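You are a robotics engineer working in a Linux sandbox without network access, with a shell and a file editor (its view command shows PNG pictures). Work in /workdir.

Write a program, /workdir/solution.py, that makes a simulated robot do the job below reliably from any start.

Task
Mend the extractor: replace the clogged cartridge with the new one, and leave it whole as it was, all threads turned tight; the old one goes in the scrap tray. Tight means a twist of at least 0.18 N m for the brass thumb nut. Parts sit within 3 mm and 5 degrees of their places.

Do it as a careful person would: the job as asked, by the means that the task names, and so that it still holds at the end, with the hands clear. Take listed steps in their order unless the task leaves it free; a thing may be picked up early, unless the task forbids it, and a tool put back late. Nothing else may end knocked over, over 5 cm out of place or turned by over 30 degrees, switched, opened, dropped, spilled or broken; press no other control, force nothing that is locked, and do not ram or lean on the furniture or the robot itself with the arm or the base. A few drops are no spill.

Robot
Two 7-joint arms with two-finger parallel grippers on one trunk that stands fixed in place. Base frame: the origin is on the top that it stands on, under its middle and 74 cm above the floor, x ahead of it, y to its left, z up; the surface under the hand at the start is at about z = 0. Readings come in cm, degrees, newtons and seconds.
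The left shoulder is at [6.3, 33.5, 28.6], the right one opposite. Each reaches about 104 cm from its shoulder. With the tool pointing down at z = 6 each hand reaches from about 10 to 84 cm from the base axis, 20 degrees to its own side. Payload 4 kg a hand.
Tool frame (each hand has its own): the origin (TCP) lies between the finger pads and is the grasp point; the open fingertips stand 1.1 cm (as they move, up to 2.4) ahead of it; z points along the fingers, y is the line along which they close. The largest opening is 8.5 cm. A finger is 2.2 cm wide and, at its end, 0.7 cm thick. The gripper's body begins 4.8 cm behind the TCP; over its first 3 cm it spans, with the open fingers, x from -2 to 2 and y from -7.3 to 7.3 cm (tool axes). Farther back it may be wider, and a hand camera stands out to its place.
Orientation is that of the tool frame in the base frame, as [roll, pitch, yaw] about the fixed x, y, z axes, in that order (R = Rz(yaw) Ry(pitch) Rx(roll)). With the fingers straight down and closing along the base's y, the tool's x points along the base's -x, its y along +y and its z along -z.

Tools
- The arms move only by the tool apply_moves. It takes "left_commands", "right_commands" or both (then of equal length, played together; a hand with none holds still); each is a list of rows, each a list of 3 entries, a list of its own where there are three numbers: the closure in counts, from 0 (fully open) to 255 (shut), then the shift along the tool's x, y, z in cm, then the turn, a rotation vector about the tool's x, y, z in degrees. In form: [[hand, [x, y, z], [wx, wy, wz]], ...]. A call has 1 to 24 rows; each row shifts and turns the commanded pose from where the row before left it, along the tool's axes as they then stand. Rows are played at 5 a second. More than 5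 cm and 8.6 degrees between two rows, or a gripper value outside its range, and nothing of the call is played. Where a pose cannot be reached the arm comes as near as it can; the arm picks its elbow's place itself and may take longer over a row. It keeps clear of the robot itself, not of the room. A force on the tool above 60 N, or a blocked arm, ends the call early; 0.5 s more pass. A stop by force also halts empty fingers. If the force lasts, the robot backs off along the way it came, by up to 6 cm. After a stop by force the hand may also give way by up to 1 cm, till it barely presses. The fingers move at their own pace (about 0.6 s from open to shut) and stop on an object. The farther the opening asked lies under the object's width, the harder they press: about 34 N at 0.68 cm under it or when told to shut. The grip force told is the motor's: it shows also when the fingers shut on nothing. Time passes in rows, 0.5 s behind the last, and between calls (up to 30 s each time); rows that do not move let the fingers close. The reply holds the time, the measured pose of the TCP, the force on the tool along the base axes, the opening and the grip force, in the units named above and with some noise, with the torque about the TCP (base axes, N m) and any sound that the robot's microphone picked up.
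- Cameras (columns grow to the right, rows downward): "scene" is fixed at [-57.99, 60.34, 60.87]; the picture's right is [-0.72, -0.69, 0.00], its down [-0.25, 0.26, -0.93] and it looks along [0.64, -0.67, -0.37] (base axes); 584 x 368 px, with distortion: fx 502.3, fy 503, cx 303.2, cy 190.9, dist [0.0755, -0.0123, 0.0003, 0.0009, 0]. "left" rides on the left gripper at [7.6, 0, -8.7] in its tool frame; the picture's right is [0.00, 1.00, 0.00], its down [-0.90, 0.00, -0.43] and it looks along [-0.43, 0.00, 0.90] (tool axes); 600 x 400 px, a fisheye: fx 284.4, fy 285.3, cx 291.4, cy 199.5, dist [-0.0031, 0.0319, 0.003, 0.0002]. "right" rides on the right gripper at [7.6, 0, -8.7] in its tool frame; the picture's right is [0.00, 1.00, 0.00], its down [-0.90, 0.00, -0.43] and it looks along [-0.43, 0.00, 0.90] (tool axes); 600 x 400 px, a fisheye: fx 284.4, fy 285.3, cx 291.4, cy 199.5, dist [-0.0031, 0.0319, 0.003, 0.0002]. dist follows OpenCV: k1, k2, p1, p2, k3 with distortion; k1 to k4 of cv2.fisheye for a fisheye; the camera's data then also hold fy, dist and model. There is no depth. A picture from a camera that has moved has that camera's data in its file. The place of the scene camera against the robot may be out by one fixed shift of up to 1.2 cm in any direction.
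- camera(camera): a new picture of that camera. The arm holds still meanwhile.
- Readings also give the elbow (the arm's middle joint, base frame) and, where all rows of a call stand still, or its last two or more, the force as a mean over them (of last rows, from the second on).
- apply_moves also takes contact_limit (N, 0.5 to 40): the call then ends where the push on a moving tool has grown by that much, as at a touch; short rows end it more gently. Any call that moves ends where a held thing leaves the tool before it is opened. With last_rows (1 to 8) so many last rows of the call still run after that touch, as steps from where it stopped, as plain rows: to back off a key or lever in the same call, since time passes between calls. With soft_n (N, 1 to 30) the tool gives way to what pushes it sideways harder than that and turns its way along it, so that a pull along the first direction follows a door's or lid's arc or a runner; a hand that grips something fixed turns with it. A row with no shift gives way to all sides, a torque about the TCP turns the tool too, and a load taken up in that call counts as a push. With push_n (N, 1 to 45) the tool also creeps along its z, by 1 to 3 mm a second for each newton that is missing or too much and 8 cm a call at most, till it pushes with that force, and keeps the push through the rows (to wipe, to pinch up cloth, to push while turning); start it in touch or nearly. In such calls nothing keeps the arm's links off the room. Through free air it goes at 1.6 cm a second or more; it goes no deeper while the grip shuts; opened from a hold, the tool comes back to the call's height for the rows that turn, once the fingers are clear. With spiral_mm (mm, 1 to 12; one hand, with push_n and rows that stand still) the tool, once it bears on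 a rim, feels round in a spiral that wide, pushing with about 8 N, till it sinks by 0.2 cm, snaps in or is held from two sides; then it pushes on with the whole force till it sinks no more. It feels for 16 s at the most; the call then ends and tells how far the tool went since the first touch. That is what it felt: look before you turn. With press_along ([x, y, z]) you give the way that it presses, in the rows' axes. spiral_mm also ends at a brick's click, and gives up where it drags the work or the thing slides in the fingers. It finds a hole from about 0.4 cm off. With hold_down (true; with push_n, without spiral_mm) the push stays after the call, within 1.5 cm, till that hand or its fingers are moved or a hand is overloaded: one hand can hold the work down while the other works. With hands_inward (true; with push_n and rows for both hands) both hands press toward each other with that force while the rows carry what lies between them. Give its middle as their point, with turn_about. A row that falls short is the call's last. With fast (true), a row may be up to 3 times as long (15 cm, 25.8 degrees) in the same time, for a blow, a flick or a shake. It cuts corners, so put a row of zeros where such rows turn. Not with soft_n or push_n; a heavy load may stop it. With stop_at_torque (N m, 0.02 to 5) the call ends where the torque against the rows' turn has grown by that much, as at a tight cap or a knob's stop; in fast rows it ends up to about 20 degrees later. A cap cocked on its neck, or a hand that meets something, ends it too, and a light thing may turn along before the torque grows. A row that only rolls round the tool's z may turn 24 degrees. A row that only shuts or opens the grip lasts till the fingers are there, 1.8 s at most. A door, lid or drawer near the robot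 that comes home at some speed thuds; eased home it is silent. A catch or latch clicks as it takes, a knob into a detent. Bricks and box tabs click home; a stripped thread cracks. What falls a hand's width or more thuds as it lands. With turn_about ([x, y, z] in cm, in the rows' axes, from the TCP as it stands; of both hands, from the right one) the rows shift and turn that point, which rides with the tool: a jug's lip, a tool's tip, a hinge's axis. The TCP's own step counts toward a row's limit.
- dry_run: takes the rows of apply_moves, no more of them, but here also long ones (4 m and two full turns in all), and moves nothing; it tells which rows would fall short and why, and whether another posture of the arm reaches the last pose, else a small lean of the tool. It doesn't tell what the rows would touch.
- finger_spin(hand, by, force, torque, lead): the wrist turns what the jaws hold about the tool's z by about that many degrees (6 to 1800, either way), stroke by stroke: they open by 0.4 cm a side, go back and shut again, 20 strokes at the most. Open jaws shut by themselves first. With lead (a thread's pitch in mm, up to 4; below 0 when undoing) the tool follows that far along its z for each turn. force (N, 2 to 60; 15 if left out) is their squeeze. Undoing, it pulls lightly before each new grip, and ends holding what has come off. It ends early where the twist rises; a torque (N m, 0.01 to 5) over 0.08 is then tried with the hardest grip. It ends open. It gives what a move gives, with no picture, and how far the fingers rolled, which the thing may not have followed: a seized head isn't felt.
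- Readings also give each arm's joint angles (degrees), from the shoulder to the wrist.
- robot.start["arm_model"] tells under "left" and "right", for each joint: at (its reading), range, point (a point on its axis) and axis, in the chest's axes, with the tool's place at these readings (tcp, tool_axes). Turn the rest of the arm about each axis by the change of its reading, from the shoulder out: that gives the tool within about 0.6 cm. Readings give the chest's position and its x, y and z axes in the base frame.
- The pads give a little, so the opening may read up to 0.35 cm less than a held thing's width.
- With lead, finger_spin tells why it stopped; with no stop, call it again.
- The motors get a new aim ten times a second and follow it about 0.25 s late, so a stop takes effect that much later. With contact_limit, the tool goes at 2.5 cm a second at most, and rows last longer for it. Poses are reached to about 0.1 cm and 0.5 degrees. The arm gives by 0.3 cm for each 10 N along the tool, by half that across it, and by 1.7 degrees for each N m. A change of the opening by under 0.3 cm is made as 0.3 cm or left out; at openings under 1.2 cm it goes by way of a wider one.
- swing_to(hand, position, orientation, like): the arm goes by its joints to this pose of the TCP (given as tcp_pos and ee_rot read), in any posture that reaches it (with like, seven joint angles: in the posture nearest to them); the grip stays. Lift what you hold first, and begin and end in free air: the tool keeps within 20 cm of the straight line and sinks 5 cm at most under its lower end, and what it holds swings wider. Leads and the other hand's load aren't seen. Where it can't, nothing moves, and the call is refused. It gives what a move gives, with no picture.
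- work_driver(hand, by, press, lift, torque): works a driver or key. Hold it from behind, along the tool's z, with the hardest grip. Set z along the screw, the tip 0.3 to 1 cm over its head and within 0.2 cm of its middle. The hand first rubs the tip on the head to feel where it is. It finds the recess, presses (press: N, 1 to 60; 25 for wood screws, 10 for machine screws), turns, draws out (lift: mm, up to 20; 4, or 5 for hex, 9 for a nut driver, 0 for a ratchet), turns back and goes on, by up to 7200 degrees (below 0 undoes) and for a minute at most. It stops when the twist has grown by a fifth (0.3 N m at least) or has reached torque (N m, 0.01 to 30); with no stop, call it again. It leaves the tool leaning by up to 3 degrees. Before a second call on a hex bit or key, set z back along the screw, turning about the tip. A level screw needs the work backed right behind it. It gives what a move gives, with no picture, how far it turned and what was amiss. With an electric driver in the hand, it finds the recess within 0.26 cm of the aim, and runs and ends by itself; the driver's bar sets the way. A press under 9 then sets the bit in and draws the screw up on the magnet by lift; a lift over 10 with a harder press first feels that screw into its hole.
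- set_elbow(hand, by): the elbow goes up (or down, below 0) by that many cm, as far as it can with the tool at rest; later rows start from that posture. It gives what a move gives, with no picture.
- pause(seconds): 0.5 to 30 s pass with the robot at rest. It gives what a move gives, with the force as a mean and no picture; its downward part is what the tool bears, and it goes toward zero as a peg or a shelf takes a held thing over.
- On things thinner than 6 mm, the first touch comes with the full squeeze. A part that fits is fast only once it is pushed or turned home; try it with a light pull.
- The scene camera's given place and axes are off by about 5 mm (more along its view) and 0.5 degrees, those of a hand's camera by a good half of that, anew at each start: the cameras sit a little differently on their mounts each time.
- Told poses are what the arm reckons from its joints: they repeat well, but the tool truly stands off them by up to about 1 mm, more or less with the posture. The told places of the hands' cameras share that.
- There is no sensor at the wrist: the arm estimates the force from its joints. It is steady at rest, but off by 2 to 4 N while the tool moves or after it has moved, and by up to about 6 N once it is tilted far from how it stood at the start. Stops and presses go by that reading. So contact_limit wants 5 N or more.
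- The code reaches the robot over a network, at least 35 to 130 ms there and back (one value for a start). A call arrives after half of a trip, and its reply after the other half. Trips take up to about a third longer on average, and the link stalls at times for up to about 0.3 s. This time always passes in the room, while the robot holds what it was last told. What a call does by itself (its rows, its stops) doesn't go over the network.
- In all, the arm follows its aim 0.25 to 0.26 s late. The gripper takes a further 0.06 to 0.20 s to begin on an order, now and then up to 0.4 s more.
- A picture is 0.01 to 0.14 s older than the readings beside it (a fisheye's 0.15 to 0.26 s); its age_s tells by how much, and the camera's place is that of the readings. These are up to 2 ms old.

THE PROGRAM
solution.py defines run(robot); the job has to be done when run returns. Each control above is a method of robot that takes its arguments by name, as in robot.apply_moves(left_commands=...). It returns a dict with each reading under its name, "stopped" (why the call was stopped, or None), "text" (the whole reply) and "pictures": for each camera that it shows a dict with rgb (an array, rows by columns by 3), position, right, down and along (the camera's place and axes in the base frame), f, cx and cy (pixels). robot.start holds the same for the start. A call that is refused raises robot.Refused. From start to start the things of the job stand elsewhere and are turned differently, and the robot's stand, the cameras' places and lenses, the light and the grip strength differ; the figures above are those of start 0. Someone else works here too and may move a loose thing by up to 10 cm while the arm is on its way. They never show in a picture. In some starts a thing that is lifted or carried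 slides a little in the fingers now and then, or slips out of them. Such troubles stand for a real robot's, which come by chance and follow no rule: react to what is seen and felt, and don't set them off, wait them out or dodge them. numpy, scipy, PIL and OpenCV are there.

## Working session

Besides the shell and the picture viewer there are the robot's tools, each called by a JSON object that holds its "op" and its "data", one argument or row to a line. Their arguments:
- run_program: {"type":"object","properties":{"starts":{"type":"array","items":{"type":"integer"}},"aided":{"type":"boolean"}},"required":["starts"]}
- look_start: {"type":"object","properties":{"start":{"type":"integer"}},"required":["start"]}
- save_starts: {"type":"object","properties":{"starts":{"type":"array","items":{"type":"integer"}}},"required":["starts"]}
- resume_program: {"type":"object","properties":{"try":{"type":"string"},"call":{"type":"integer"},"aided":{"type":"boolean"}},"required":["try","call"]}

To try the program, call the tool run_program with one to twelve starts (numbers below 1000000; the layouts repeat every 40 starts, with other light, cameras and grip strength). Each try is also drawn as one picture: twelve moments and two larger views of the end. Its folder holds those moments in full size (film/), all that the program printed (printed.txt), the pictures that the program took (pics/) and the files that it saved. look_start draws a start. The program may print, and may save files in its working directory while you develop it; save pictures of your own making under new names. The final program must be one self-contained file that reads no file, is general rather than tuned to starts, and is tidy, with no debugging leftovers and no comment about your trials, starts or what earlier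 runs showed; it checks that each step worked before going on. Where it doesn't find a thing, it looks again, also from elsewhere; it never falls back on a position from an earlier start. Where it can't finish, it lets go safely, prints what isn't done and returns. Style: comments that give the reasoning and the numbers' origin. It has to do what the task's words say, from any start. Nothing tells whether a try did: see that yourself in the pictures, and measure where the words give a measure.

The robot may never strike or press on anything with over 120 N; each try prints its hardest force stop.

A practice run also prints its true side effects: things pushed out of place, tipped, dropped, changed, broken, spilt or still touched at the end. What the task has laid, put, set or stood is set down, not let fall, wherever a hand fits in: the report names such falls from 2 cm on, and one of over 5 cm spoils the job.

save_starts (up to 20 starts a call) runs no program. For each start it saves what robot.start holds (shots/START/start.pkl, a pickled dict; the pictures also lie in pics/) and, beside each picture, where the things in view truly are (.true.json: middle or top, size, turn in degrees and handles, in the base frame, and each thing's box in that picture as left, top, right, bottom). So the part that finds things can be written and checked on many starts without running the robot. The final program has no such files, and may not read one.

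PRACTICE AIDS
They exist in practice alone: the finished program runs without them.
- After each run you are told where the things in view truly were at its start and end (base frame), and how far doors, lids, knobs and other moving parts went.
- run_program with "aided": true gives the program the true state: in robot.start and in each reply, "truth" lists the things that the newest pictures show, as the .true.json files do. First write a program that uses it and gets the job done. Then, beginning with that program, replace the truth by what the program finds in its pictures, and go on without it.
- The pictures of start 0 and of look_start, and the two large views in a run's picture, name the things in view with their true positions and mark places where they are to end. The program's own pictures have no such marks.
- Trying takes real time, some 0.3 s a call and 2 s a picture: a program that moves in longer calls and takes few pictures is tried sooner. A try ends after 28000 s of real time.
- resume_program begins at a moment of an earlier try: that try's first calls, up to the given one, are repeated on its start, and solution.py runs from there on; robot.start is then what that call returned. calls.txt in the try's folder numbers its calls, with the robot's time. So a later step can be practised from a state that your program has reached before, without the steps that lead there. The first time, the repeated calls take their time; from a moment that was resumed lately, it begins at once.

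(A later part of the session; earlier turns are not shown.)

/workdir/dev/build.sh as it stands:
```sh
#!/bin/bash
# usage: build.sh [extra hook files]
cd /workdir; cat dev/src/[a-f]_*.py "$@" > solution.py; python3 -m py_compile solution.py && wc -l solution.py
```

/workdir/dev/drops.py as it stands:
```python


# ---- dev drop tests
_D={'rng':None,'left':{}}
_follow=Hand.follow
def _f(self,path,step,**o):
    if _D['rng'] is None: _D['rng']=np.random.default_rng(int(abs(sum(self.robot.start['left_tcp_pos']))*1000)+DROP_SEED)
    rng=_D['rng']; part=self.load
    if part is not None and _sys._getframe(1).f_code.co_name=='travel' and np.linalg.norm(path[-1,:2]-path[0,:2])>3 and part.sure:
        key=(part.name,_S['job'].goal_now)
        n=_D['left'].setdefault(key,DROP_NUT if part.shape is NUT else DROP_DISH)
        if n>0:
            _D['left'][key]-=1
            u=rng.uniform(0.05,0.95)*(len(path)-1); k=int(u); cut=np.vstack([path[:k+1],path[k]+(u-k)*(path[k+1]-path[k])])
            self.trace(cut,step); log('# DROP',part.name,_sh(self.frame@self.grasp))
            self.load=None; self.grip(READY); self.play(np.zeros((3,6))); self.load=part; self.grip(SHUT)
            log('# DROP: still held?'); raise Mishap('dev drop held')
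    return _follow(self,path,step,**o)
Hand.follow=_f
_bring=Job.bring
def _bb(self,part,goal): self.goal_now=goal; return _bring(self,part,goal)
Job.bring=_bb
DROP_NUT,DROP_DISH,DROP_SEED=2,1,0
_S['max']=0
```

```bash
cd /workdir && cat dev/src/f_*.py
```

```text
# --------------------------------------------------------------------------------- job

ASIDE, IN_TRAY, IN_PLACE = 'on the table', 'in the scrap tray', 'in its place'
CARRY_HEIGHT = 3.8      # just over the tray and the loose parts, so that a slip is a short fall
LOOK_HEIGHT = 14.0      # from here a dish shows whole above the fingertips
CLOSE_HEIGHT = 10.0     # for a look at a nut
APPROACH = 5.0          # the last look before a grip is taken from this far back
STROKE = 45             # a nut is turned from this far on one side of the bearing to the other
TIGHT = 0.25            # the twist to be measured: the 0.18 asked for and the readings' scatter
REST_RADIUS = 26.0      # from the shoulder to an idle hand; its camera stands out 10 more
# The hand's greatest leans. Beyond the first its camera would touch the table; the second
# is a right angle from there.
LEAN_OUT, LEAN_BACK = 38, -52


def hand_frame(point, yaw, lean, back=HOLD_AHEAD):
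    """The hand's pose that aims at a point from `back` away."""
    return pose(point, yaw, lean) @ pose((0, 0, back))


def hold_point(shape, where):
    return placed(where, np.array([[0, 0, shape.hold]]))[0]


def holding(shape, where, yaw, lean):
    """The hand's pose on a part. The fingertips are 2.2 wide, so a corner of them dips when
    the hand leans; it takes hold so much higher that this corner stays 0.2 off the floor."""
    point = hold_point(shape, where)
    floor = placed(where, shape.hull)[:, 2].min() if shape is NUT else point[2] - 0.95
    dip = 0.6 * np.cos(np.radians(lean)) + 1.1 * abs(np.sin(np.radians(lean)))
    point[2] = max(point[2], floor + 0.2 + dip)
    return hand_frame(point, yaw, lean)


def entry_height(shape):
    """Where a part's foot first meets the extractor on its way in."""
    return STUD_TOP if shape in (NUT, GRILLE) else HOUSING_TOP


def restings(shape, grasp):
    """The ways to lay a load down, as (the hand's lean, the load's angle from upright).

    A nut that was found on its rim or its head is turned over by right angles. Let go
    within 20 degrees of one of these attitudes, it settles into it. One that had to be
    taken by its faces or askew can only be moved to a better place.
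    """
    if shape is NUT and abs(grasp[1, 2]) > 0.2:
        return [(0, 90)]
    axis = np.degrees(np.arctan2(grasp[0, 2], grasp[2, 2]))
    return [(np.clip(angle - axis, LEAN_BACK, LEAN_OUT), angle)
            for angle in (range(-180, 181, 90) if shape is NUT else [0])
            if shape is not NUT or LEAN_BACK - 20 < angle - axis < LEAN_OUT + 20]


class Job:
    def __init__(self, robot):
        self.hands = [Hand(robot, 'left'), Hand(robot, 'right')]
        self.hand = None        # the one at work; the other keeps out of its way
        self.table = None
        self.blocked = []       # (shape, pose) where a part found no table to rest on
        self.extractor = Thing('extractor', OPEN_EXTRACTOR)
        self.tray = Thing('scrap tray', TRAY)
        self.new = Thing('new cartridge', NEW_CARTRIDGE, pose((0, 0, PLATE_TOP)))
        self.old = Thing('old cartridge', OLD_CARTRIDGE, pose((0, 0, PLATE_TOP)))
        self.prefilter = Thing('prefilter', PREFILTER, pose((0, 0, 3.4)))
        self.grille = Thing('grille', GRILLE, pose((0, 0, HOUSING_TOP)))
        self.nuts = [Thing(name, NUT, pose((x, 0, 6.2)))
                     for name, x in (('first nut', STUD_X), ('second nut', -STUD_X))]
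        self.loose = [self.tray, self.new, self.old, self.prefilter, self.grille] + self.nuts

    def steps(self):
        """The whole job, as (what is done, how)."""
        def bring(part, goal):
            return f'put the {part.name} {goal}', lambda: self.bring(part, goal)

        return ([('find the things', self.survey)]
                + [bring(part, ASIDE) for part in self.nuts + [self.grille, self.prefilter]]
                + [bring(self.old, IN_TRAY)]
                + [bring(part, IN_PLACE) for part in [self.new, self.prefilter, self.grille] + self.nuts]
                + [('see that the old cartridge is still in the tray', lambda: self.bring(self.old, IN_TRAY))])

    # What stands where

    def seat(self, part):
        return self.extractor.pose @ part.seat

    def things(self, but=None):
        """(shape, pose) of all that stands on the table."""
        return [(thing.shape, thing.pose) for thing in [self.extractor] + self.loose
                if thing is not but and thing is not self.hand.load]

    def is_mounted(self, part):
        """Whether the part is in the housing or on its stud, if not yet all the way down."""
        seat = self.seat(part)
        return part.sure and apart(part.pose, seat) < 0.5 and -0.4 < part.pose[2, 3] - seat[2, 3] < 1.0

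    def goal_pose(self, part, goal):
        return lifted(self.tray.pose, TRAY_FLOOR) if goal == IN_TRAY else self.seat(part)

    def has_arrived(self, part, goal):
        if goal == IN_PLACE and part.shape is NUT:
            return part.tight
        if goal == ASIDE:
            return part.sure and part.pose[2, 3] < 0.3 and tilt(part.pose) < 4
        offset = np.linalg.inv(self.goal_pose(part, goal)) @ part.pose
        if tilt(offset) > 4 or abs(offset[2, 3]) > 0.3:
            return False
        if goal == IN_TRAY:
            return np.abs(offset[:2, 3]).max() < 2.5    # the room that a dish has in the tray
        turned = part.shape.period and abs(wrap(2 * angles(offset)[0])) / 2
        return np.hypot(*offset[:2, 3]) < 0.3 and turned < 2

    # Getting about

    def survey(self):
        """Look over the table from high up, and from more places while something is missing."""
        for hand in self.hands:
            hand.rise_to(TRANSIT_HEIGHT - 2)
        # The hand that stands farther in goes to its own side first and so makes room.
        views = []
        for hand in sorted(self.hands, key=lambda hand: hand.outward * hand.frame[1, 3]):
            self.rest(hand)
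            views.append(hand.look())
        wanted = {self.extractor: WHOLE_EXTRACTOR, self.new: NEW_CARTRIDGE, self.tray: TRAY}
        for places in ([(28, 10, 0), (46, 14, -20)], [(34, 44, -30), (22, 2, -40)], [(56, 30, 0), (40, 0, 60)]):
            for hand in self.hands:
                for x, y, yaw in places:
                    hand.move(pose((x, y * hand.outward, TRANSIT_HEIGHT), yaw * hand.outward), 4)
                    views.append(hand.look())
                self.rest(hand)
            for thing, shape in wanted.items():
                where, score = sweep(shape, views, (0, -85), (70, 85))[0]
                thing.pose = where if score > 0.5 else None
            missing = [thing.name for thing in wanted if thing.pose is None]
            if not missing:
                break
        else:
            raise GiveUp('not found: ' + ', '.join(missing))
        for part in [self.old, self.prefilter, self.grille] + self.nuts:
            part.pose = self.seat(part)
        self.table = Table(views, [(thing.shape, thing.pose) for thing in wanted], self.hands)

    def rest(self, hand, swing=0):
        """Take a hand up and to its own side, `swing` degrees out from straight ahead."""
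        path = hand.course(lifted(hand.frame, max(0, TRANSIT_HEIGHT - 2 - hand.frame[2, 3])))
        hand.follow(np.array([hand.within_reach(point) for point in path]), 4)
        ahead = hand_frame(hand.shoulder * (1, 1, 0), swing * hand.outward, 0, TRANSIT_HEIGHT)
        hand.follow(hand.course(ahead @ pose((REST_RADIUS, 0, 0)), 4), 4.5)
        hand.raise_elbow()

    def make_room(self, target):
        """Have the idle arm rest where the working hand and its wrist can come to the target."""
        idle = next(hand for hand in self.hands if hand is not self.hand)
        ways = placed(target, np.array([(0, 0, 0), (0, 0, WRIST_TO_TCP)]))[:, :2] - idle.shoulder[:2]
        # Two hands with their cameras need 24 between them, if the shoulder leaves as much.
        needed = np.minimum(24, np.linalg.norm(ways, axis=1) - 2)

        def has_room(tip):
            nearest = np.outer(np.clip(ways @ tip / (tip @ tip), 0, 1), tip)
            return (np.linalg.norm(ways - nearest, axis=1) > needed).all()

        if idle.frame[2, 3] > TRANSIT_HEIGHT - 1 and has_room(idle.frame[:2, 3] - idle.shoulder[:2]):
            return
        # There is a wall 10 beyond one end of the table.
        wall = (self.table.cells[self.table.bare][:, 1] * idle.outward).max() + 5
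        swings = [swing for swing in range(0, 91, 15)
                  if not swing or abs(idle.shoulder[1]) + (REST_RADIUS + 10) * np.sin(np.radians(swing)) < wall]
        roomy = [swing for swing in swings if has_room(REST_RADIUS * pose(yaw=swing * idle.outward)[:2, 0])]
        swing = (roomy or swings[-1:])[0]
        if idle.frame[2, 3] < TRANSIT_HEIGHT - 1 or abs(idle.bearing(idle.frame[:3, 3]) - swing * idle.outward) > 3:
            self.rest(idle, swing)

    def travel(self, target):
        """Take the working hand and its load to the target, low but clear of all things."""
        hand = self.hand
        self.make_room(target)
        ground = np.maximum(self.table.heights(self.things(), 1.5), self.table.tall)
        hull, step = HAND_HULL, 3.5
        if hand.load:
            hull, step = np.vstack([hull, placed(hand.grasp, hand.load.shape.hull)]), 1.8
        ground = np.maximum(ground + 0.9, CARRY_HEIGHT)
        routes = []
        for bulge in (0, 5, -5, 10, -10, 16, -16):
            path = np.array([hand.within_reach(point) for point in hand.course(target, step * 0.8, bulge)])
            points = np.array([placed(pose(point[:3] * (1, 1, 0), *point[3:]), hull) for point in path])
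            needed = (self.table.at(ground, points) - points[..., 2]).max(1)
            needed = ndimage.maximum_filter1d(needed, 3)
            needed[[0, -1]] = np.maximum(needed[[0, -1]], path[[0, -1], 2])
            # Climb before an obstacle and sink after it, by at most 1 in 1.
            along = np.r_[0, np.cumsum(np.linalg.norm(np.diff(path[:, :2], axis=0), axis=1))]
            heights = (needed - abs(along - along[:, None])).max(1)
            cruise = heights if hand.load else np.maximum(heights, path[:, 2])
            cramped = np.maximum(12 - self.table.at(self.table.clearance, path), 0)
            grazing = np.maximum(2.5 - hand.leeway(points), 0)
            routes.append((along[-1] + 3 * heights.max() + 3 * cramped.max() + 20 * grazing.max(),
                           len(routes), np.c_[path[:, :2], cruise, path[:, 3:]]))
        path = np.array([hand.within_reach(point) for point in min(routes)[2]])
        if path[0, 2] > hand.frame[2, 3] + 0.3:
            hand.feel_way_to(lifted(hand.frame, path[0, 2] - hand.frame[2, 3]))
        path[0] = hand.course(target)[0]
        hand.follow(path, step * 1.3)
        hand.raise_elbow()
        hand.feel_way_to(target)

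    def vantage(self, hand, point, twist=0, height=LOOK_HEIGHT):
        """The easiest pose from which the hand looks at a point, as (strain, pose)."""
        frames = hand_frame(point, hand.bearing(point) + twist, np.arange(-30, 37, 3), height)
        lifts = np.maximum(1 - self.table.headroom(np.maximum(self.table.tall, EXTRACTOR_TOP), frames), 0)
        frames[:, 2, 3] += lifts
        strains = hand.strain(frames) + lifts
        return strains.min(), frames[strains.argmin()]

    def look_at(self, point, twist=0, height=LOOK_HEIGHT):
        strain, frame = self.vantage(self.hand, point, twist, height)
        if np.isinf(strain):
            raise Mishap(f'the {self.hand.name} hand finds no place to look from')
        self.travel(frame)
        return self.hand.look()

    def look_around(self, point, height, twists=(-60, 0, 60)):
        """Views of a point by whichever hand has it easier. Of three sides, one may be
        hidden or in glare and the other two still tell the depth."""
        def strains(hand):
            return np.array([self.vantage(hand, point, twist, height)[0] for twist in twists])

        hand = min(self.hands, key=lambda hand: np.minimum(strains(hand), 50).mean() + 5 * (hand is not self.hand))
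        possible = [twist for twist, strain in zip(twists, strains(hand)) if strain < 50]
        if possible:
            self.work_with(hand)
        return [self.look_at(point, twist, height) for twist in possible]

    def work_with(self, hand):
        """Make this the working hand. The first time, it learns how its camera really sits,
        from the extractor's outlines seen from several sides and heights."""
        self.hand = hand
        if hand.closure != READY:
            hand.grip(READY)
        middle = self.extractor.pose[:3, 3] + (0, 0, HOUSING_TOP)
        if hand.calibrated or self.vantage(hand, middle)[0] > 15:
            return
        toward = pose(yaw=hand.bearing(middle))[:3, :3]
        stations = [(middle + toward @ offset, twist, height) for offset, twist, height in (
            ((0, 0, 0), 0, 20), ((0, 3, 0), 55, 12), ((-3, 0, 0), 0, 10), ((0, -3, 0), -55, 12))]
        views = [self.look_at(*station) for station in stations if self.vantage(hand, *station)[0] < 20]
        shape = WHOLE_EXTRACTOR if self.is_mounted(self.grille) else OPEN_EXTRACTOR
        where, share = fit(shape, views, self.extractor.pose, (1, 1, 0, 0, 0, 3),
                           things=self.hiding(), wide=True, calibrate=True)
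        if share < 0.5:
            raise Mishap("the extractor's outlines don't fit the pictures")
        hand.calibrated = True
        self.move_extractor(where)

    # Seeing

    def hiding(self, but=None):
        """(shape, pose) of all that can stand in the way of a view."""
        things = [(HOUSING, self.extractor.pose)] + self.things(but)[1:]
        hand = self.hand
        return things + ([(hand.load.shape, hand.frame @ hand.grasp)] if hand.load not in (None, but) else [])

    def move_extractor(self, where):
        change = where @ np.linalg.inv(self.extractor.pose)
        for part in self.loose[1:]:
            if self.is_mounted(part):
                part.pose = change @ part.pose
        self.extractor.pose = where

    def sight_extractor(self, view):
        """The arm's reckoning is off by up to 0.1, differently in each posture, so take
        the extractor's place afresh from the posture in which it is to be worked on."""
        shape = WHOLE_EXTRACTOR if self.is_mounted(self.grille) else OPEN_EXTRACTOR
        where, share = fit(shape, [view], self.extractor.pose, (0.2, 0.2, 0, 0, 0, 0.4), things=self.hiding())
        if share > 0.5:
            self.move_extractor(where)

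    def confirm(self, part, view):
        """If the part still lies as it was believed to, take its exact pose from the view."""
        turn = 4 if part.shape.period else 0
        where, share = track(part.shape, [view], part.pose, (0.5, 0.5, 0, 0, 0, turn), things=self.hiding(part))
        colours = match(part.shape, [view], where[None])[0]
        if share < (0.6 if colours > 0.3 else 0.85) or apart(where, part.pose) > 1.5:
< truncated lines 282-454 >
            for twist in range(-90, 91, 30):
                frames = pose(np.c_[spots, np.full(len(spots), -lowest)], hand.bearing(spots) + twist, lean)
                middles = placed(frames @ grasp, solids[:, :3] * (1, 1, 0))
                gap = (table.at(room, middles) - solids[:, 2]).min(1)
                margin = (table.at(table.clearance, middles) - solids[:, 2]).min(1)
                stages = [frames]
                if angle:       # to stand it up, it has to be taken again from its head end
                    yaws = np.degrees(np.arctan2(*(frames @ grasp)[:, 1::-1, 2].T))
                    stages.append(hand_frame(middles[:, 0] * (1, 1, 0) + (0, 0, 1.4), yaws, LEAN_OUT))
                headroom = np.min([table.headroom(ground, stage) for stage in stages], axis=0)
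                strain = np.max([hand.strain(lifted(stage, up)) for stage in stages for up in (0, 5)], axis=0)
                cost = (detour + 3 * strain + 2 * abs(angle)
                        + 5 * np.maximum((14 if angle else 4) - gap, 0) + 3 * np.maximum(9 - margin, 0))
                cost[(gap < 0.8) | (margin < 1.5) | (headroom < -0.01)] = np.inf
                options.append((cost.min(), len(options), frames[cost.argmin()]))
        if np.isinf(min(options)[0]):
            raise Mishap(f'there is no room to lay the {part.name} down')
        return min(options)[2]

    # Handling

    def bring(self, part, goal):
        """Look, pick up and put down, until the look shows the part at its goal."""
        for attempt in range(20):
            try:
                if not attempt:
                    self.work_with(self.choose_grasp(part, goal)[0])
                if not part.tight:
                    self.locate(part)
                if self.has_arrived(part, goal):
                    return
                hand, turn, lean = self.choose_grasp(part, goal)
                self.work_with(hand)
                self.pick_up(part, turn, lean)
                self.put_down(part, goal)
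            except Mishap as mishap:
                print(mishap)
                self.let_go()
        raise GiveUp(f"the {part.name} can't be put {goal}")

    def let_go(self):
        """Set down whatever the working hand holds, open it and draw it back."""
        hand = self.hand
        try:
            if hand.load:
                hand.shift(3, 0.5, contact_limit=10)
                self.put_aside(hand.load, ASIDE)
        except Mishap as mishap:
            print(mishap)
        try:
            if hand.load:
                hand.load.pose, hand.load.sure = hand.frame @ hand.grasp, False
                hand.lower(hand.load.pose[2, 3] + 0.5, 0.3)
            hand.release()
            hand.shift(max(LOOK_HEIGHT - hand.frame[2, 3], 3), 1)
            hand.raise_elbow()
        except Mishap as mishap:
            print(mishap)

    def pick_up(self, part, turn, lean):
        hand = self.hand

        def failure(text):      # the part has to be sought again, and taken in another way
            part.sure = False
            hand.failures.append((hand.frame, 10))
            return Mishap(text)

        # Look once more from close by: somebody may have moved it meanwhile.
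        self.travel(self.grasp_frame(part, turn, lean) @ pose((0, 0, APPROACH)))
        view = hand.look()
        if self.is_mounted(part):
            self.sight_extractor(view)
        if part.shape is NUT and self.is_mounted(part):
            part.pose = pose(np.r_[self.seat(part)[:2, 3], part.pose[2, 3]])
        elif part.sure and not self.confirm(part, view):
            raise failure(f'the {part.name} is no longer where it was')
        frame = self.grasp_frame(part, turn, lean)
        hand.settle(frame @ pose((0, 0, APPROACH)), 0.06)
        hand.move(frame, 0.3, contact_limit=TOUCH)
        if hand.frame[2, 3] > frame[2, 3] + 0.4:
            raise failure(f'the fingers met something above the {part.name}')
        hand.settle(frame, 0.06)
        if part.shape is NUT and self.is_mounted(part):
            self.unscrew(part)
        else:
            hand.grip(SHUT)
        if hand.opening < THINNEST or part.sure and abs(hand.opening - part.shape.width) > 0.35:
            raise failure(f'the fingers missed the {part.name}')
        # Closing has brought it midway between the pads.
        hand.load, hand.grasp = part, np.linalg.inv(hand.frame) @ part.pose
        hand.grasp[1, 3] -= hold_point(part.shape, hand.grasp)[1]
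        way = np.array([0, 0, 1.5])
        if self.is_mounted(part):       # straight up, out of the housing or off the studs
            way[2] = max(entry_height(part.shape) + 0.9 - part.pose[2, 3], 1.5)
        elif part.shape is NUT and part.pose[2, 3] < 2.5:       # out from under the lugs
            outward = (hold_point(NUT, part.pose) - self.extractor.pose[:3, 3]) * (1, 1, 0)
            way = way / 2 + outward * max(12.5 / np.linalg.norm(outward) - 1, 0)
        if hand.move(pose(way) @ hand.frame, 0.4, contact_limit=12):
            hand.release()
            raise failure(f'the {part.name} is stuck')
        self.inspect_load()

    def put_down(self, part, goal):
        hand = self.hand
        strain, _ = self.delivery(hand, part.shape, hand.grasp, self.goal_pose(part, goal))
        if goal == ASIDE or not part.sure or np.isinf(strain):
            self.put_aside(part, goal)
        elif goal == IN_TRAY:
            self.put_in_tray(part)
        else:
            self.insert(part)

    def set_down(self, floor):
        """Lower the load until it is felt to rest at this height, and leave it there."""
        hand, part = self.hand, self.hand.load

        def gap():
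            return placed(hand.frame @ hand.grasp, part.shape.hull)[:, 2].min() - floor

        if hand.lower(gap() - 0.8, 0.4) < 0.3:
            hand.lower(gap() + 0.8)
        where = hand.frame @ hand.grasp
        if abs(gap()) > (0.5 if part.sure else 0.9):
            self.blocked.append((part.shape, pose(where[:3, 3] * (1, 1, 0))))
            raise Mishap(f'the {part.name} finds nothing level to rest on')
        part.sure = part.sure and tilt(where) < 10
        part.pose = pose(np.r_[where[:2, 3], floor], angles(where)[0]) if part.sure else where
        hand.release()
        hand.shift(3, 1)

    def put_aside(self, part, goal):
        hand = self.hand
        # Room is scarce, so the nuts keep off the spots that the big parts are going to need.
        reserved = []
        for big in (self.grille, self.prefilter):
            if part.shape is NUT and self.is_mounted(big):
                taker, turn, lean = self.choose_grasp(big, ASIDE)
                grasp = np.linalg.inv(self.grasp_frame(big, turn, lean)) @ big.pose
                reserved.append((big.shape, self.parking(big, ASIDE, taker, grasp, reserved) @ grasp))
        frame = lifted(self.parking(part, goal, hand, hand.grasp, reserved), CARRY_HEIGHT)
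        # Leaning far back while it turns, the wrist could flip over: one after the other.
        yaw, lean, _ = angles(frame)
        upright = hand_frame((frame @ pose((0, 0, -HOLD_AHEAD)))[:3, 3], yaw, 0) if lean < -20 else None
        if upright is not None:
            self.travel(upright)
        self.travel(frame)
        self.inspect_load()
        self.set_down(0)
        if upright is not None:
            hand.move(upright)

    def put_in_tray(self, part):
        hand = self.hand
        for _ in range(4):
            strain, frame = self.delivery(hand, part.shape, hand.grasp, self.goal_pose(part, IN_TRAY))
            if np.isinf(strain):
                break
            self.travel(lifted(frame, CARRY_HEIGHT))
            view = self.inspect_load()
            view.cover(part.shape, hand.frame @ hand.grasp)
            middle = self.tray.pose[:2, 3]
            where, score = sweep(TRAY, [view], middle - 12, middle + 12, count=2)[0]
            if score < 0.15:
                break
            self.tray.pose, _ = fit(TRAY, [view], where, (1, 1, 0, 0, 0, 5))
            if apart(self.tray.pose, hand.frame @ hand.grasp) < 0.8 and tilt(hand.frame @ hand.grasp) < 4:
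                self.set_down(TRAY_FLOOR)
                return
        self.put_aside(part, IN_TRAY)

    def insert(self, part):
        """Put the load into the housing or onto the studs, which leave it about 0.1 of play."""
        hand = self.hand
        entry = entry_height(part.shape)
        bottom = THREAD_TOP if part.shape is NUT else part.seat[2, 3]

        def aim(foot):
            strain, frame = self.delivery(hand, part.shape, hand.grasp, self.seat(part))
            if np.isinf(strain):
                raise Mishap(f'the {part.name} has slid too far in the fingers')
            return lifted(frame, foot - part.seat[2, 3])

        def foot():
            return (hand.frame @ hand.grasp)[2, 3]

        self.travel(aim(entry + 1.0))
        for attempt in range(4):
            # The part and the extractor show in the same picture, so most errors cancel.
            for _ in range(3):
                before = aim(entry + 0.5)
                self.sight_extractor(self.inspect_load())
                hand.settle(aim(entry + 0.5))
                if np.abs(placed(before, HAND_HULL) - placed(aim(entry + 0.5), HAND_HULL)).max() < 0.4:
                    break
            hand.lower(foot() - entry + 0.7, 0.1)
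            if foot() > entry - 0.3 and (attempt or part.shape is NUT):
                hand.feel_for_hole()
            if foot() < entry - 0.3:
                hand.lower(max(foot() - bottom, 0) + 0.3, 0.2)
                if part.shape is NUT:
                    hand.start_thread(0.15 + 0.05 * attempt)
                if hand.is_held_fast() if part.shape is NUT else foot() < bottom + 0.25:
                    part.pose = lifted(self.seat(part), bottom - part.seat[2, 3])
                    hand.load = None
                    if part.shape is NUT:
                        self.screw_on(part)
                    hand.release()
                    hand.rise_to(entry + 5, 1)
                    if part.shape is NUT:
                        self.check_seated(part)
                    return
            hand.shift(entry + 1.0 - foot(), 0.4)
        part.sure = False
        raise Mishap(f"the {part.name} won't go into its place")

    # Turning the nuts. The hand turns about the stud itself, so it may lean meanwhile.

    def stroke(self, nut, closure, twist, lean):
        """Set the fingers, then turn round the stud to `twist` from the bearing."""
        hand = self.hand
        # Rows count from the commanded pose, and a gripped nut holds the hand a little off it.
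        here = hand.aim if hand.closure >= FIRMLY else hand.frame
        if closure != hand.closure:
            hand.grip(closure)
            self.centre(nut)
        start, end = hand.course(holding(NUT, nut.pose, hand.bearing(nut.pose[:3, 3]) + twist, lean), here=here)
        path = np.linspace(start, end, 2 + int(np.abs(end - start)[3:].sum() / 8))
        arc = np.array([holding(NUT, nut.pose, *turn)[:3, 3] for turn in path[:, 3:5]])
        path[:, :3] = arc + np.outer(np.linspace(1, 0, len(path)), start[:3] - arc[0])
        hand.follow(path, 2)
        self.centre(nut)

    def centre(self, nut):
        """The arm gives until a gripped nut is midway between the pads. Felt in two
        directions, this puts the stud right to about 0.02."""
        hand = self.hand
        if hand.closure >= FIRMLY and hand.opening > NUT.width - 0.3:
            aside = hold_point(NUT, np.linalg.inv(hand.frame) @ nut.pose)[1]
            nut.pose[:2, 3] -= aside * hand.frame[:2, 1]

    def unscrew(self, nut):
        """Turn the nut until a light pull lifts it; it stays in the fingers."""
        hand = self.hand
        _, lean = self.turning(hand, nut)
        for _ in range(10 * 180 // STROKE):     # the thread has a good 6 turns
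            self.stroke(nut, OFF_NUT, -STROKE, lean)
            nut.pose[2, 3] = min(nut.pose[2, 3] + PITCH * STROKE / 180, THREAD_TOP)
            self.stroke(nut, SHUT, STROKE, lean)
            if abs(hand.opening - NUT.width) > 0.35:
                return
            if nut.pose[2, 3] > THREAD_TOP - 1.5 * PITCH and not hand.is_held_fast():
                nut.pose[2, 3] += 0.35
                return
            hand.raise_elbow()
        raise Mishap(f"the {nut.name} doesn't come off")

    def screw_on(self, nut):
        """Run the nut down and tighten it. The grip limits the twist, so the thread is safe."""
        hand = self.hand
        _, lean = self.turning(hand, nut)
        seated = nut.seat[2, 3]
        for _ in range(9 * 180 // STROKE):
            self.stroke(nut, OFF_NUT, STROKE, lean)
            nut.pose[2, 3] = max(nut.pose[2, 3] - PITCH * STROKE / 180, seated)
            self.stroke(nut, FIRMLY, -STROKE, lean)
            hand.raise_elbow()
            if nut.pose[2, 3] < seated + 0.1 * PITCH:
                twist = self.twist_borne(nut, lean)
                if twist > TIGHT:
                    print(f'the {nut.name} bears a twist of {twist:.2f} N m')
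                    return
        raise Mishap(f"the {nut.name} doesn't tighten")

    def twist_borne(self, nut, lean):
        """Turn on by small steps; returns the twist under which the nut stands still, or 0.

        Pads that slip round the nut ride over its ridges, which opens them by 0.2. The
        torque reading scatters by 0.1 and has an offset that depends on the way the joints
        turn, so the open hand makes the same turn for comparison.
        """
        hand = self.hand

        def turn(closure):
            self.stroke(nut, OFF_NUT, STROKE, lean)
            readings = []
            for twist in range(STROKE - 5, -STROKE, -5):
                self.stroke(nut, closure, twist, lean)
                readings.append((hand.opening, hand.reading('wrist_torque')[2]))
            return np.array(readings).T

        openings, torques = turn(FIRMLY)
        if (openings - np.minimum.accumulate(openings)).max() < 0.1:
            return 0
        return np.sort(torques)[-3:].mean() - turn(OFF_NUT)[1].mean()

    def check_seated(self, nut):
        """A nut that binds on its way down would feel tight too, so measure its height."""
        views = self.look_around(hold_point(NUT, nut.pose), CLOSE_HEIGHT)
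        nut.pose, share = fit(NUT, views, nut.pose, (0.3, 0.3, 0.5, 0, 0, 0), things=self.hiding(nut), wide=True)
        nut.tight = share > 0.5 and nut.pose[2, 3] < nut.seat[2, 3] + 0.3


def run(robot):
    job = Job(robot)
    steps = job.steps()
    try:
        while steps:
            steps[0][1]()
            print('done:', steps.pop(0)[0])
    except (GiveUp, Mishap) as trouble:
        print(f'Stopped: {trouble}. Not done: ' + '; '.join(name for name, _ in steps))
        if job.hand:
            job.let_go()
    if job.hand:
        try:
            job.rest(job.hand)
        except Mishap as mishap:
            print(mishap)
```

```bash
cd /workdir && sed -n 272,460p dev/src/f_job.py; cat dev/att.py; cat dev/nutchk.py
```

```text
        where, share = fit(shape, [view], self.extractor.pose, (0.2, 0.2, 0, 0, 0, 0.4), things=self.hiding())
        if share > 0.5:
            self.move_extractor(where)

    def confirm(self, part, view):
        """If the part still lies as it was believed to, take its exact pose from the view."""
        turn = 4 if part.shape.period else 0
        where, share = track(part.shape, [view], part.pose, (0.5, 0.5, 0, 0, 0, turn), things=self.hiding(part))
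        colours = match(part.shape, [view], where[None])[0]
        if share < (0.6 if colours > 0.3 else 0.85) or apart(where, part.pose) > 1.5:
            return False
        part.pose = where
        return True

    def search(self, part, views, middle, radius):
        """Find the part round a place, at any height and tilt; returns the likely poses, best first."""
        if not views:
            return []
        rivals = [nut.pose for nut in self.nuts if part.shape is NUT and nut is not part]
        starts = [(score, where) for z in (0, 1.5, 3, 4.5, 6, 7.4)
                  for where, score in sweep(part.shape, views, middle[:2] - radius, middle[:2] + radius, z, 3)
                  if self.table.at(self.table.clearance, where[:3, 3]) > 0
                  and all(apart(where, rival) > 1.8 for rival in rivals)]
        size, slant = (0.3, 3) if part.shape is NUT else (1.0, 15)
        spread = np.array([size, size, size, slant, slant, 8 if part.shape.period else 0])
        finds = [climb(part.shape, views, climb(part.shape, views, where, spread)[0], spread / 3)
                 for _, where in sorted(starts, key=lambda start: -start[0])[:8]]
        poses = []
        for where, score in sorted(finds, key=lambda find: -find[1]):
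            if score > 0.4 and all(apart(where, better) > 5 for better in poses):
                poses.append(where)
        return poses

    def locate(self, part):
        """Look at the part. If it isn't where it was, search ever more widely."""
        if part.sure:
            for view in self.look_around(part.pose[:3, 3] + (0, 0, 2), LOOK_HEIGHT, [0]):
                if apart(part.pose, self.extractor.pose) < 12:
                    self.sight_extractor(view)
                if self.confirm(part, view):
                    return
        print(f'searching for the {part.name}')
        last = np.r_[part.pose[:2, 3], 3]
        farther = [place for place in last + np.vstack([ring(22, 0, 6), ring(48, 0, 8)])
                   if self.table.at(self.table.clearance, place) > 0]
        for place, height, radius in [(last, LOOK_HEIGHT, 14)] + [(place, 26, 28) for place in [last] + farther]:
            for rough in self.search(part, self.look_around(place, height), place, radius):
                middle = hold_point(part.shape, rough)
                views = self.look_around(middle, CLOSE_HEIGHT if part.shape is NUT else LOOK_HEIGHT)
                for part.pose in self.search(part, views, middle, 6):
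                    return self.examine_nut(part, views) if part.shape is NUT else self.refine(part, views)
        raise GiveUp(f'the {part.name} is not to be found')

    def refine(self, part, views):
        """Fit a part that may lie any way; one that lies level on the table is put exactly so."""
        turn = 4 if part.shape.period else 0
        things = self.hiding(part)
        part.pose, _ = fit(part.shape, views, part.pose, (0.6, 0.6, 0.6, 8, 8, turn), things=things, wide=True)
        if tilt(part.pose) < 2 and part.pose[2, 3] < 0.2:
            level = pose(part.pose[:3, 3] * (1, 1, 0), angles(part.pose)[0])
            part.pose, _ = fit(part.shape, views, level, (0.5, 0.5, 0, 0, 0, turn), things=things)
        part.sure = True

    def examine_nut(self, nut, views):
        """See how a fallen nut lies. It stays in doubt unless it is on its stud or upright on the table."""
        head = hold_point(NUT, nut.pose)
        views = [view for view in views if not view.hidden(head[None], self.hiding(nut))[0]] or views
        on_table = head[2] < 2.5 and not self.table.at(self.table.heights(self.things(but=nut), 0), head)
        nut.pose = fit_nut(views, head, on_table)
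        head, seat = hold_point(NUT, nut.pose), self.seat(nut)
        if np.linalg.norm(head[:2] - seat[:2, 3]) < 0.4 and head[2] > STUD_TOP - 0.6:
            nut.pose = pose(np.r_[seat[:2, 3], np.clip(head[2] - NUT.hold, seat[2, 3], THREAD_TOP)])
            nut.sure = True
        else:
            nut.sure = on_table and tilt(nut.pose) < 1

    def inspect_load(self):
        """See how the part sits in the fingers, for it may have slid; returns the view.
        The pads leave it free to shift between them and to swivel about their axis."""
        hand, part = self.hand, self.hand.load
        view = hand.look()
        if not part.sure:
            return view
        pivot = hand.frame @ pose((0, 0, -HOLD_AHEAD))
        turn = 3 if part.shape.period else 0
        # A nut is too small to show how far off it is or how it leans.
        spread = (0.25, 0.15, 0, 0, 0, 0) if part.shape is NUT else (0.4, 0.15, 0.4, 0.5, 6, turn)
        found, share = track(part.shape, [view], hand.frame @ hand.grasp, spread, pivot)
        if share < 0.4:
            part.sure = False
            raise Mishap(f'the {part.name} sits askew in the fingers')
        hand.grasp = np.linalg.inv(hand.frame) @ found
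        return view

    # Choosing hands and poses

    def delivery(self, hand, shape, grasp, target):
        """The easiest pose of the hand that has its load at the target, as (strain, pose)."""
        plain = target @ np.linalg.inv(grasp)
        facing = hand.bearing(target[:3, 3]) - angles(plain)[0]
        turns = np.arange(0, 360, shape.period) if shape.period else [facing]
        frames = [target @ pose(yaw=turn) @ np.linalg.inv(grasp) for turn in turns]
        limit = LEAN_OUT + 2 if shape is NUT else 20    # more would foul the housing's rim
        return min(((max(hand.strain(frame), hand.strain(lifted(frame, 5))) if tilt(frame) < limit else np.inf, frame)
                    for frame in frames), key=lambda option: option[0])

    def turning(self, hand, nut):
        """The lean at which the hand best turns a nut on its stud, as (strain, lean)."""
        seat = self.seat(nut)
        yaws = hand.bearing(seat[:3, 3]) + np.array([-STROKE, 0, STROKE])
        return min((hand.strain(np.array([holding(NUT, seat, yaw, lean) for yaw in yaws])).max(), lean)
                   for lean in range(-18, LEAN_OUT + 1, 2))

    def grasp_frame(self, part, turn, lean):
        """The hand's pose on the part; `turn` is its yaw against the part's own direction."""
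        axis = part.pose[:3, 2]
        if 6 < tilt(part.pose) < 174:   # the pads must stand parallel to its axis
            yaw = np.degrees(np.arctan2(axis[1], axis[0]))
        else:
            yaw = angles(part.pose)[0] + 90 if part.shape.period else 0
        return holding(part.shape, part.pose, yaw + turn, lean)

    def choose_grasp(self, part, goal):
        """The best (hand, turn, lean). Leaning the hand about the line of its pads brings
        the wrist into reach and keeps the grip square; it has to suit both ends of the way."""
        nut, mounted = part.shape is NUT, self.is_mounted(part)
        inside = not nut and apart(part.pose, self.extractor.pose) < 3
        others = [(shape, where) for shape, where in self.things(but=part)
                  if not inside and not mounted and apart(where, part.pose) < 30]
        slanting = 6 < tilt(part.pose) < 174
        options = []
        for hand in self.hands:
            bearing = hand.bearing(part.pose[:3, 3])
            if slanting or part.shape.period:
                turns = range(0, 360, 30 if nut else 180)
            else:
                turns = bearing + np.arange(-120, 121, 30) if nut else bearing + np.arange(-90, 91, 30)
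            leans = range(-36, LEAN_OUT + 1, 2) if nut or slanting else range(-18, 19, 2)
            turning = self.turning(hand, part)[0] if nut and (mounted or goal == IN_PLACE) else 0
            for turn, lean in itertools.product(turns, leans):
                frame = self.grasp_frame(part, turn, lean)
                grasp = np.linalg.inv(frame) @ part.pose
                # The hand comes down to the start of its approach and then moves along its fingers.
                way = frame @ pose(np.outer(np.linspace(0, APPROACH, 5), (0, 0, 1)))
                way = np.array([*way, lifted(way[-1], 1.5), lifted(way[-1], 3), lifted(frame, 5)])
                cost = hand.strain(way).max() + (turning if mounted else 0)
                if np.isinf(cost):
                    continue
                cost += 60 * max(0, 0.3 - distance_from(others, placed(way[:-1], HAND_HULL)).min())
                cost += 30 * max(0, -4 - self.table.headroom(self.table.tall, way).min())
                if nut:     # square grips are best, then those by its faces
                    askew = np.arctan2(abs(grasp[1, 2]), np.hypot(grasp[0, 2], grasp[2, 2]))
                    cost += 5 * askew + 15 * np.sin(2 * askew)
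                    cost += min(0.5 * abs(angle) + 0.7 * np.clip(abs(last_lean) - 18, 0, 25)
                                for last_lean, angle in restings(NUT, grasp))
                elif slanting:      # it is best taken along its own axis
                    cost += tilt(grasp)
                if goal != ASIDE and part.sure:     # if this hand can't get there, the other takes over
                    cost += min(self.delivery(hand, part.shape, grasp, self.goal_pose(part, goal))[0] + turning, 90)
                options.append((cost + 1.5 * (hand is not self.hand), len(options), hand, turn, lean))
        if not options:
            raise GiveUp(f'the {part.name} is out of reach')
        return min(options)[2:]

    def parking(self, part, goal, hand, grasp, reserved=()):
        """The hand's pose that lays the part on a bare spot close by, from where it can go on to its goal."""
        table = self.table
        things = self.things(but=part) + self.blocked + list(reserved)
        room, ground = table.room(table.heights(things, 0) == 0), np.maximum(table.heights(things, 2), table.tall)
        spots = table.cells[::3, ::3][table.clearance[::3, ::3] > 8]
        solids = np.array(part.shape.solids)

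        def awkward(hand):      # an upright hand works and looks best 30 to 62 from its shoulder
            return np.maximum(abs(np.linalg.norm(spots - hand.shoulder[:2], axis=1) - 46) - 16, 0)

        onward = self.goal_pose(part, goal)[:3, 3]
        takers = [other for other in self.hands if goal != ASIDE
                  and other.strain(hand_frame(onward, other.bearing(onward), np.arange(-18, 19, 3), 4)).min() < 20]
        detour = (np.linalg.norm(spots - (hand.frame if hand.load is part else part.pose)[:2, 3], axis=1)
                  + 3 * awkward(hand) + 5 * np.min([awkward(taker) for taker in takers or [hand]], axis=0))
        options = []
        for lean, angle in restings(part.shape, grasp):
            lowest = placed(pose(lean=lean), np.vstack([placed(grasp, part.shape.hull), HAND_HULL]))[:, 2].min()
            for twist in range(-90, 91, 30):
                frames = pose(np.c_[spots, np.full(len(spots), -lowest)], hand.bearing(spots) + twist, lean)
                middles = placed(frames @ grasp, solids[:, :3] * (1, 1, 0))
                gap = (table.at(room, middles) - solids[:, 2]).min(1)
                margin = (table.at(table.clearance, middles) - solids[:, 2]).min(1)
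                stages = [frames]
import sys,re,numpy as np
from scipy.spatial.transform import Rotation
for run in sys.argv[2:]:
    print('==',run); out=[]; cur=''; n=0; last='';  prev=''
    for l in open(run+'/log.txt'):
        m=re.match(r'\s+(\d+) ',l)
        if m: n=int(m.group(1))
        if l.startswith('   = locate'):
            v=np.array(re.search(r'\[(.*?)\]',l).group(1).split(),float); t=np.degrees(np.arccos(np.clip(Rotation.from_euler("ZYX",v[3:],degrees=True).as_matrix()[2,2],-1,1)))
            tr=re.search(r'TRUE \[(.*?)\] y(\S+) t(\d+) ERR \[(.*?)\]',l); name=l.split('locate ')[1].split(' [')[0]
            out.append(cur); cur='%d %s t%.0f'%(n,name[:6],t)
            if tr: cur+='/%s @%s e%.1f'%(tr.group(3),tr.group(1).replace(' ',''),np.linalg.norm(np.array(tr.group(4).split(),float)))
        elif l.startswith('   = grasp'): g=l.split('grasp ')[1].strip()
        elif l.startswith('# pick_up'): cur+=' pick '+g[0]+re.sub(r'\s+',',',g[g.index('[')+1:-1].strip())
        elif l.startswith('# DROP'): cur+=' DROP'
        elif l.startswith('# put_aside'): cur+=' aside'
        elif l.startswith('# insert'): cur+=' insert'
        elif l.startswith('>>>') and 'searching' not in l and 'slipped' not in l: cur+=' !'+l[4:44].strip().replace('the ','')
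        elif l.startswith('>>>') and 'slipped' in l and 'DROP' not in cur: cur+=' !slip'
    out.append(cur); a,b=(sys.argv[1].split(':')+[''])[:2]
    print('\n'.join(out[int(a) if a else None:int(b) if b else None]))
exec(open('dev/vt.py').read())
S=pickle.load(open('/tmp/nutset.pkl','rb')); bad=0; ye=[]; pe=[]; t0=time.time(); rng=np.random.default_rng(0)
for s in S[int(sys.argv[1])::int(sys.argv[2])]:
    vs=[LV(r) for r in s['recs']]; c=s['centre']; rec=s['recs'][0]; h=c+rng.normal(size=3)*.3+(0,0,.3)
    vs=[v for v in vs if not v.hidden(h[None],hid(rec,s['name']))[0]] or vs
    on=bool(c[2]<1.1 or (s['tilt']==90 and c[2]<1.4))
    T=fit_nut(vs,h,on); e=np.linalg.norm(placed(T,np.array([[0,0,.75]]))[0]-c); pe.append(e)
    if abs(tilt(T)-s['tilt'])>5 or e>.35: bad+=1; print(s['run'],s['n'],c,s['tilt'],round(tilt(T)),'err %.2f'%e,len(vs),on)
print(len(pe),bad,np.median(pe),time.time()-t0)
```

```bash
cd /workdir && bash dev/build.sh dev/hooks.py dev/drops.py && cp -r dev/src /tmp/src_026
```

```text
1767 solution.py
```

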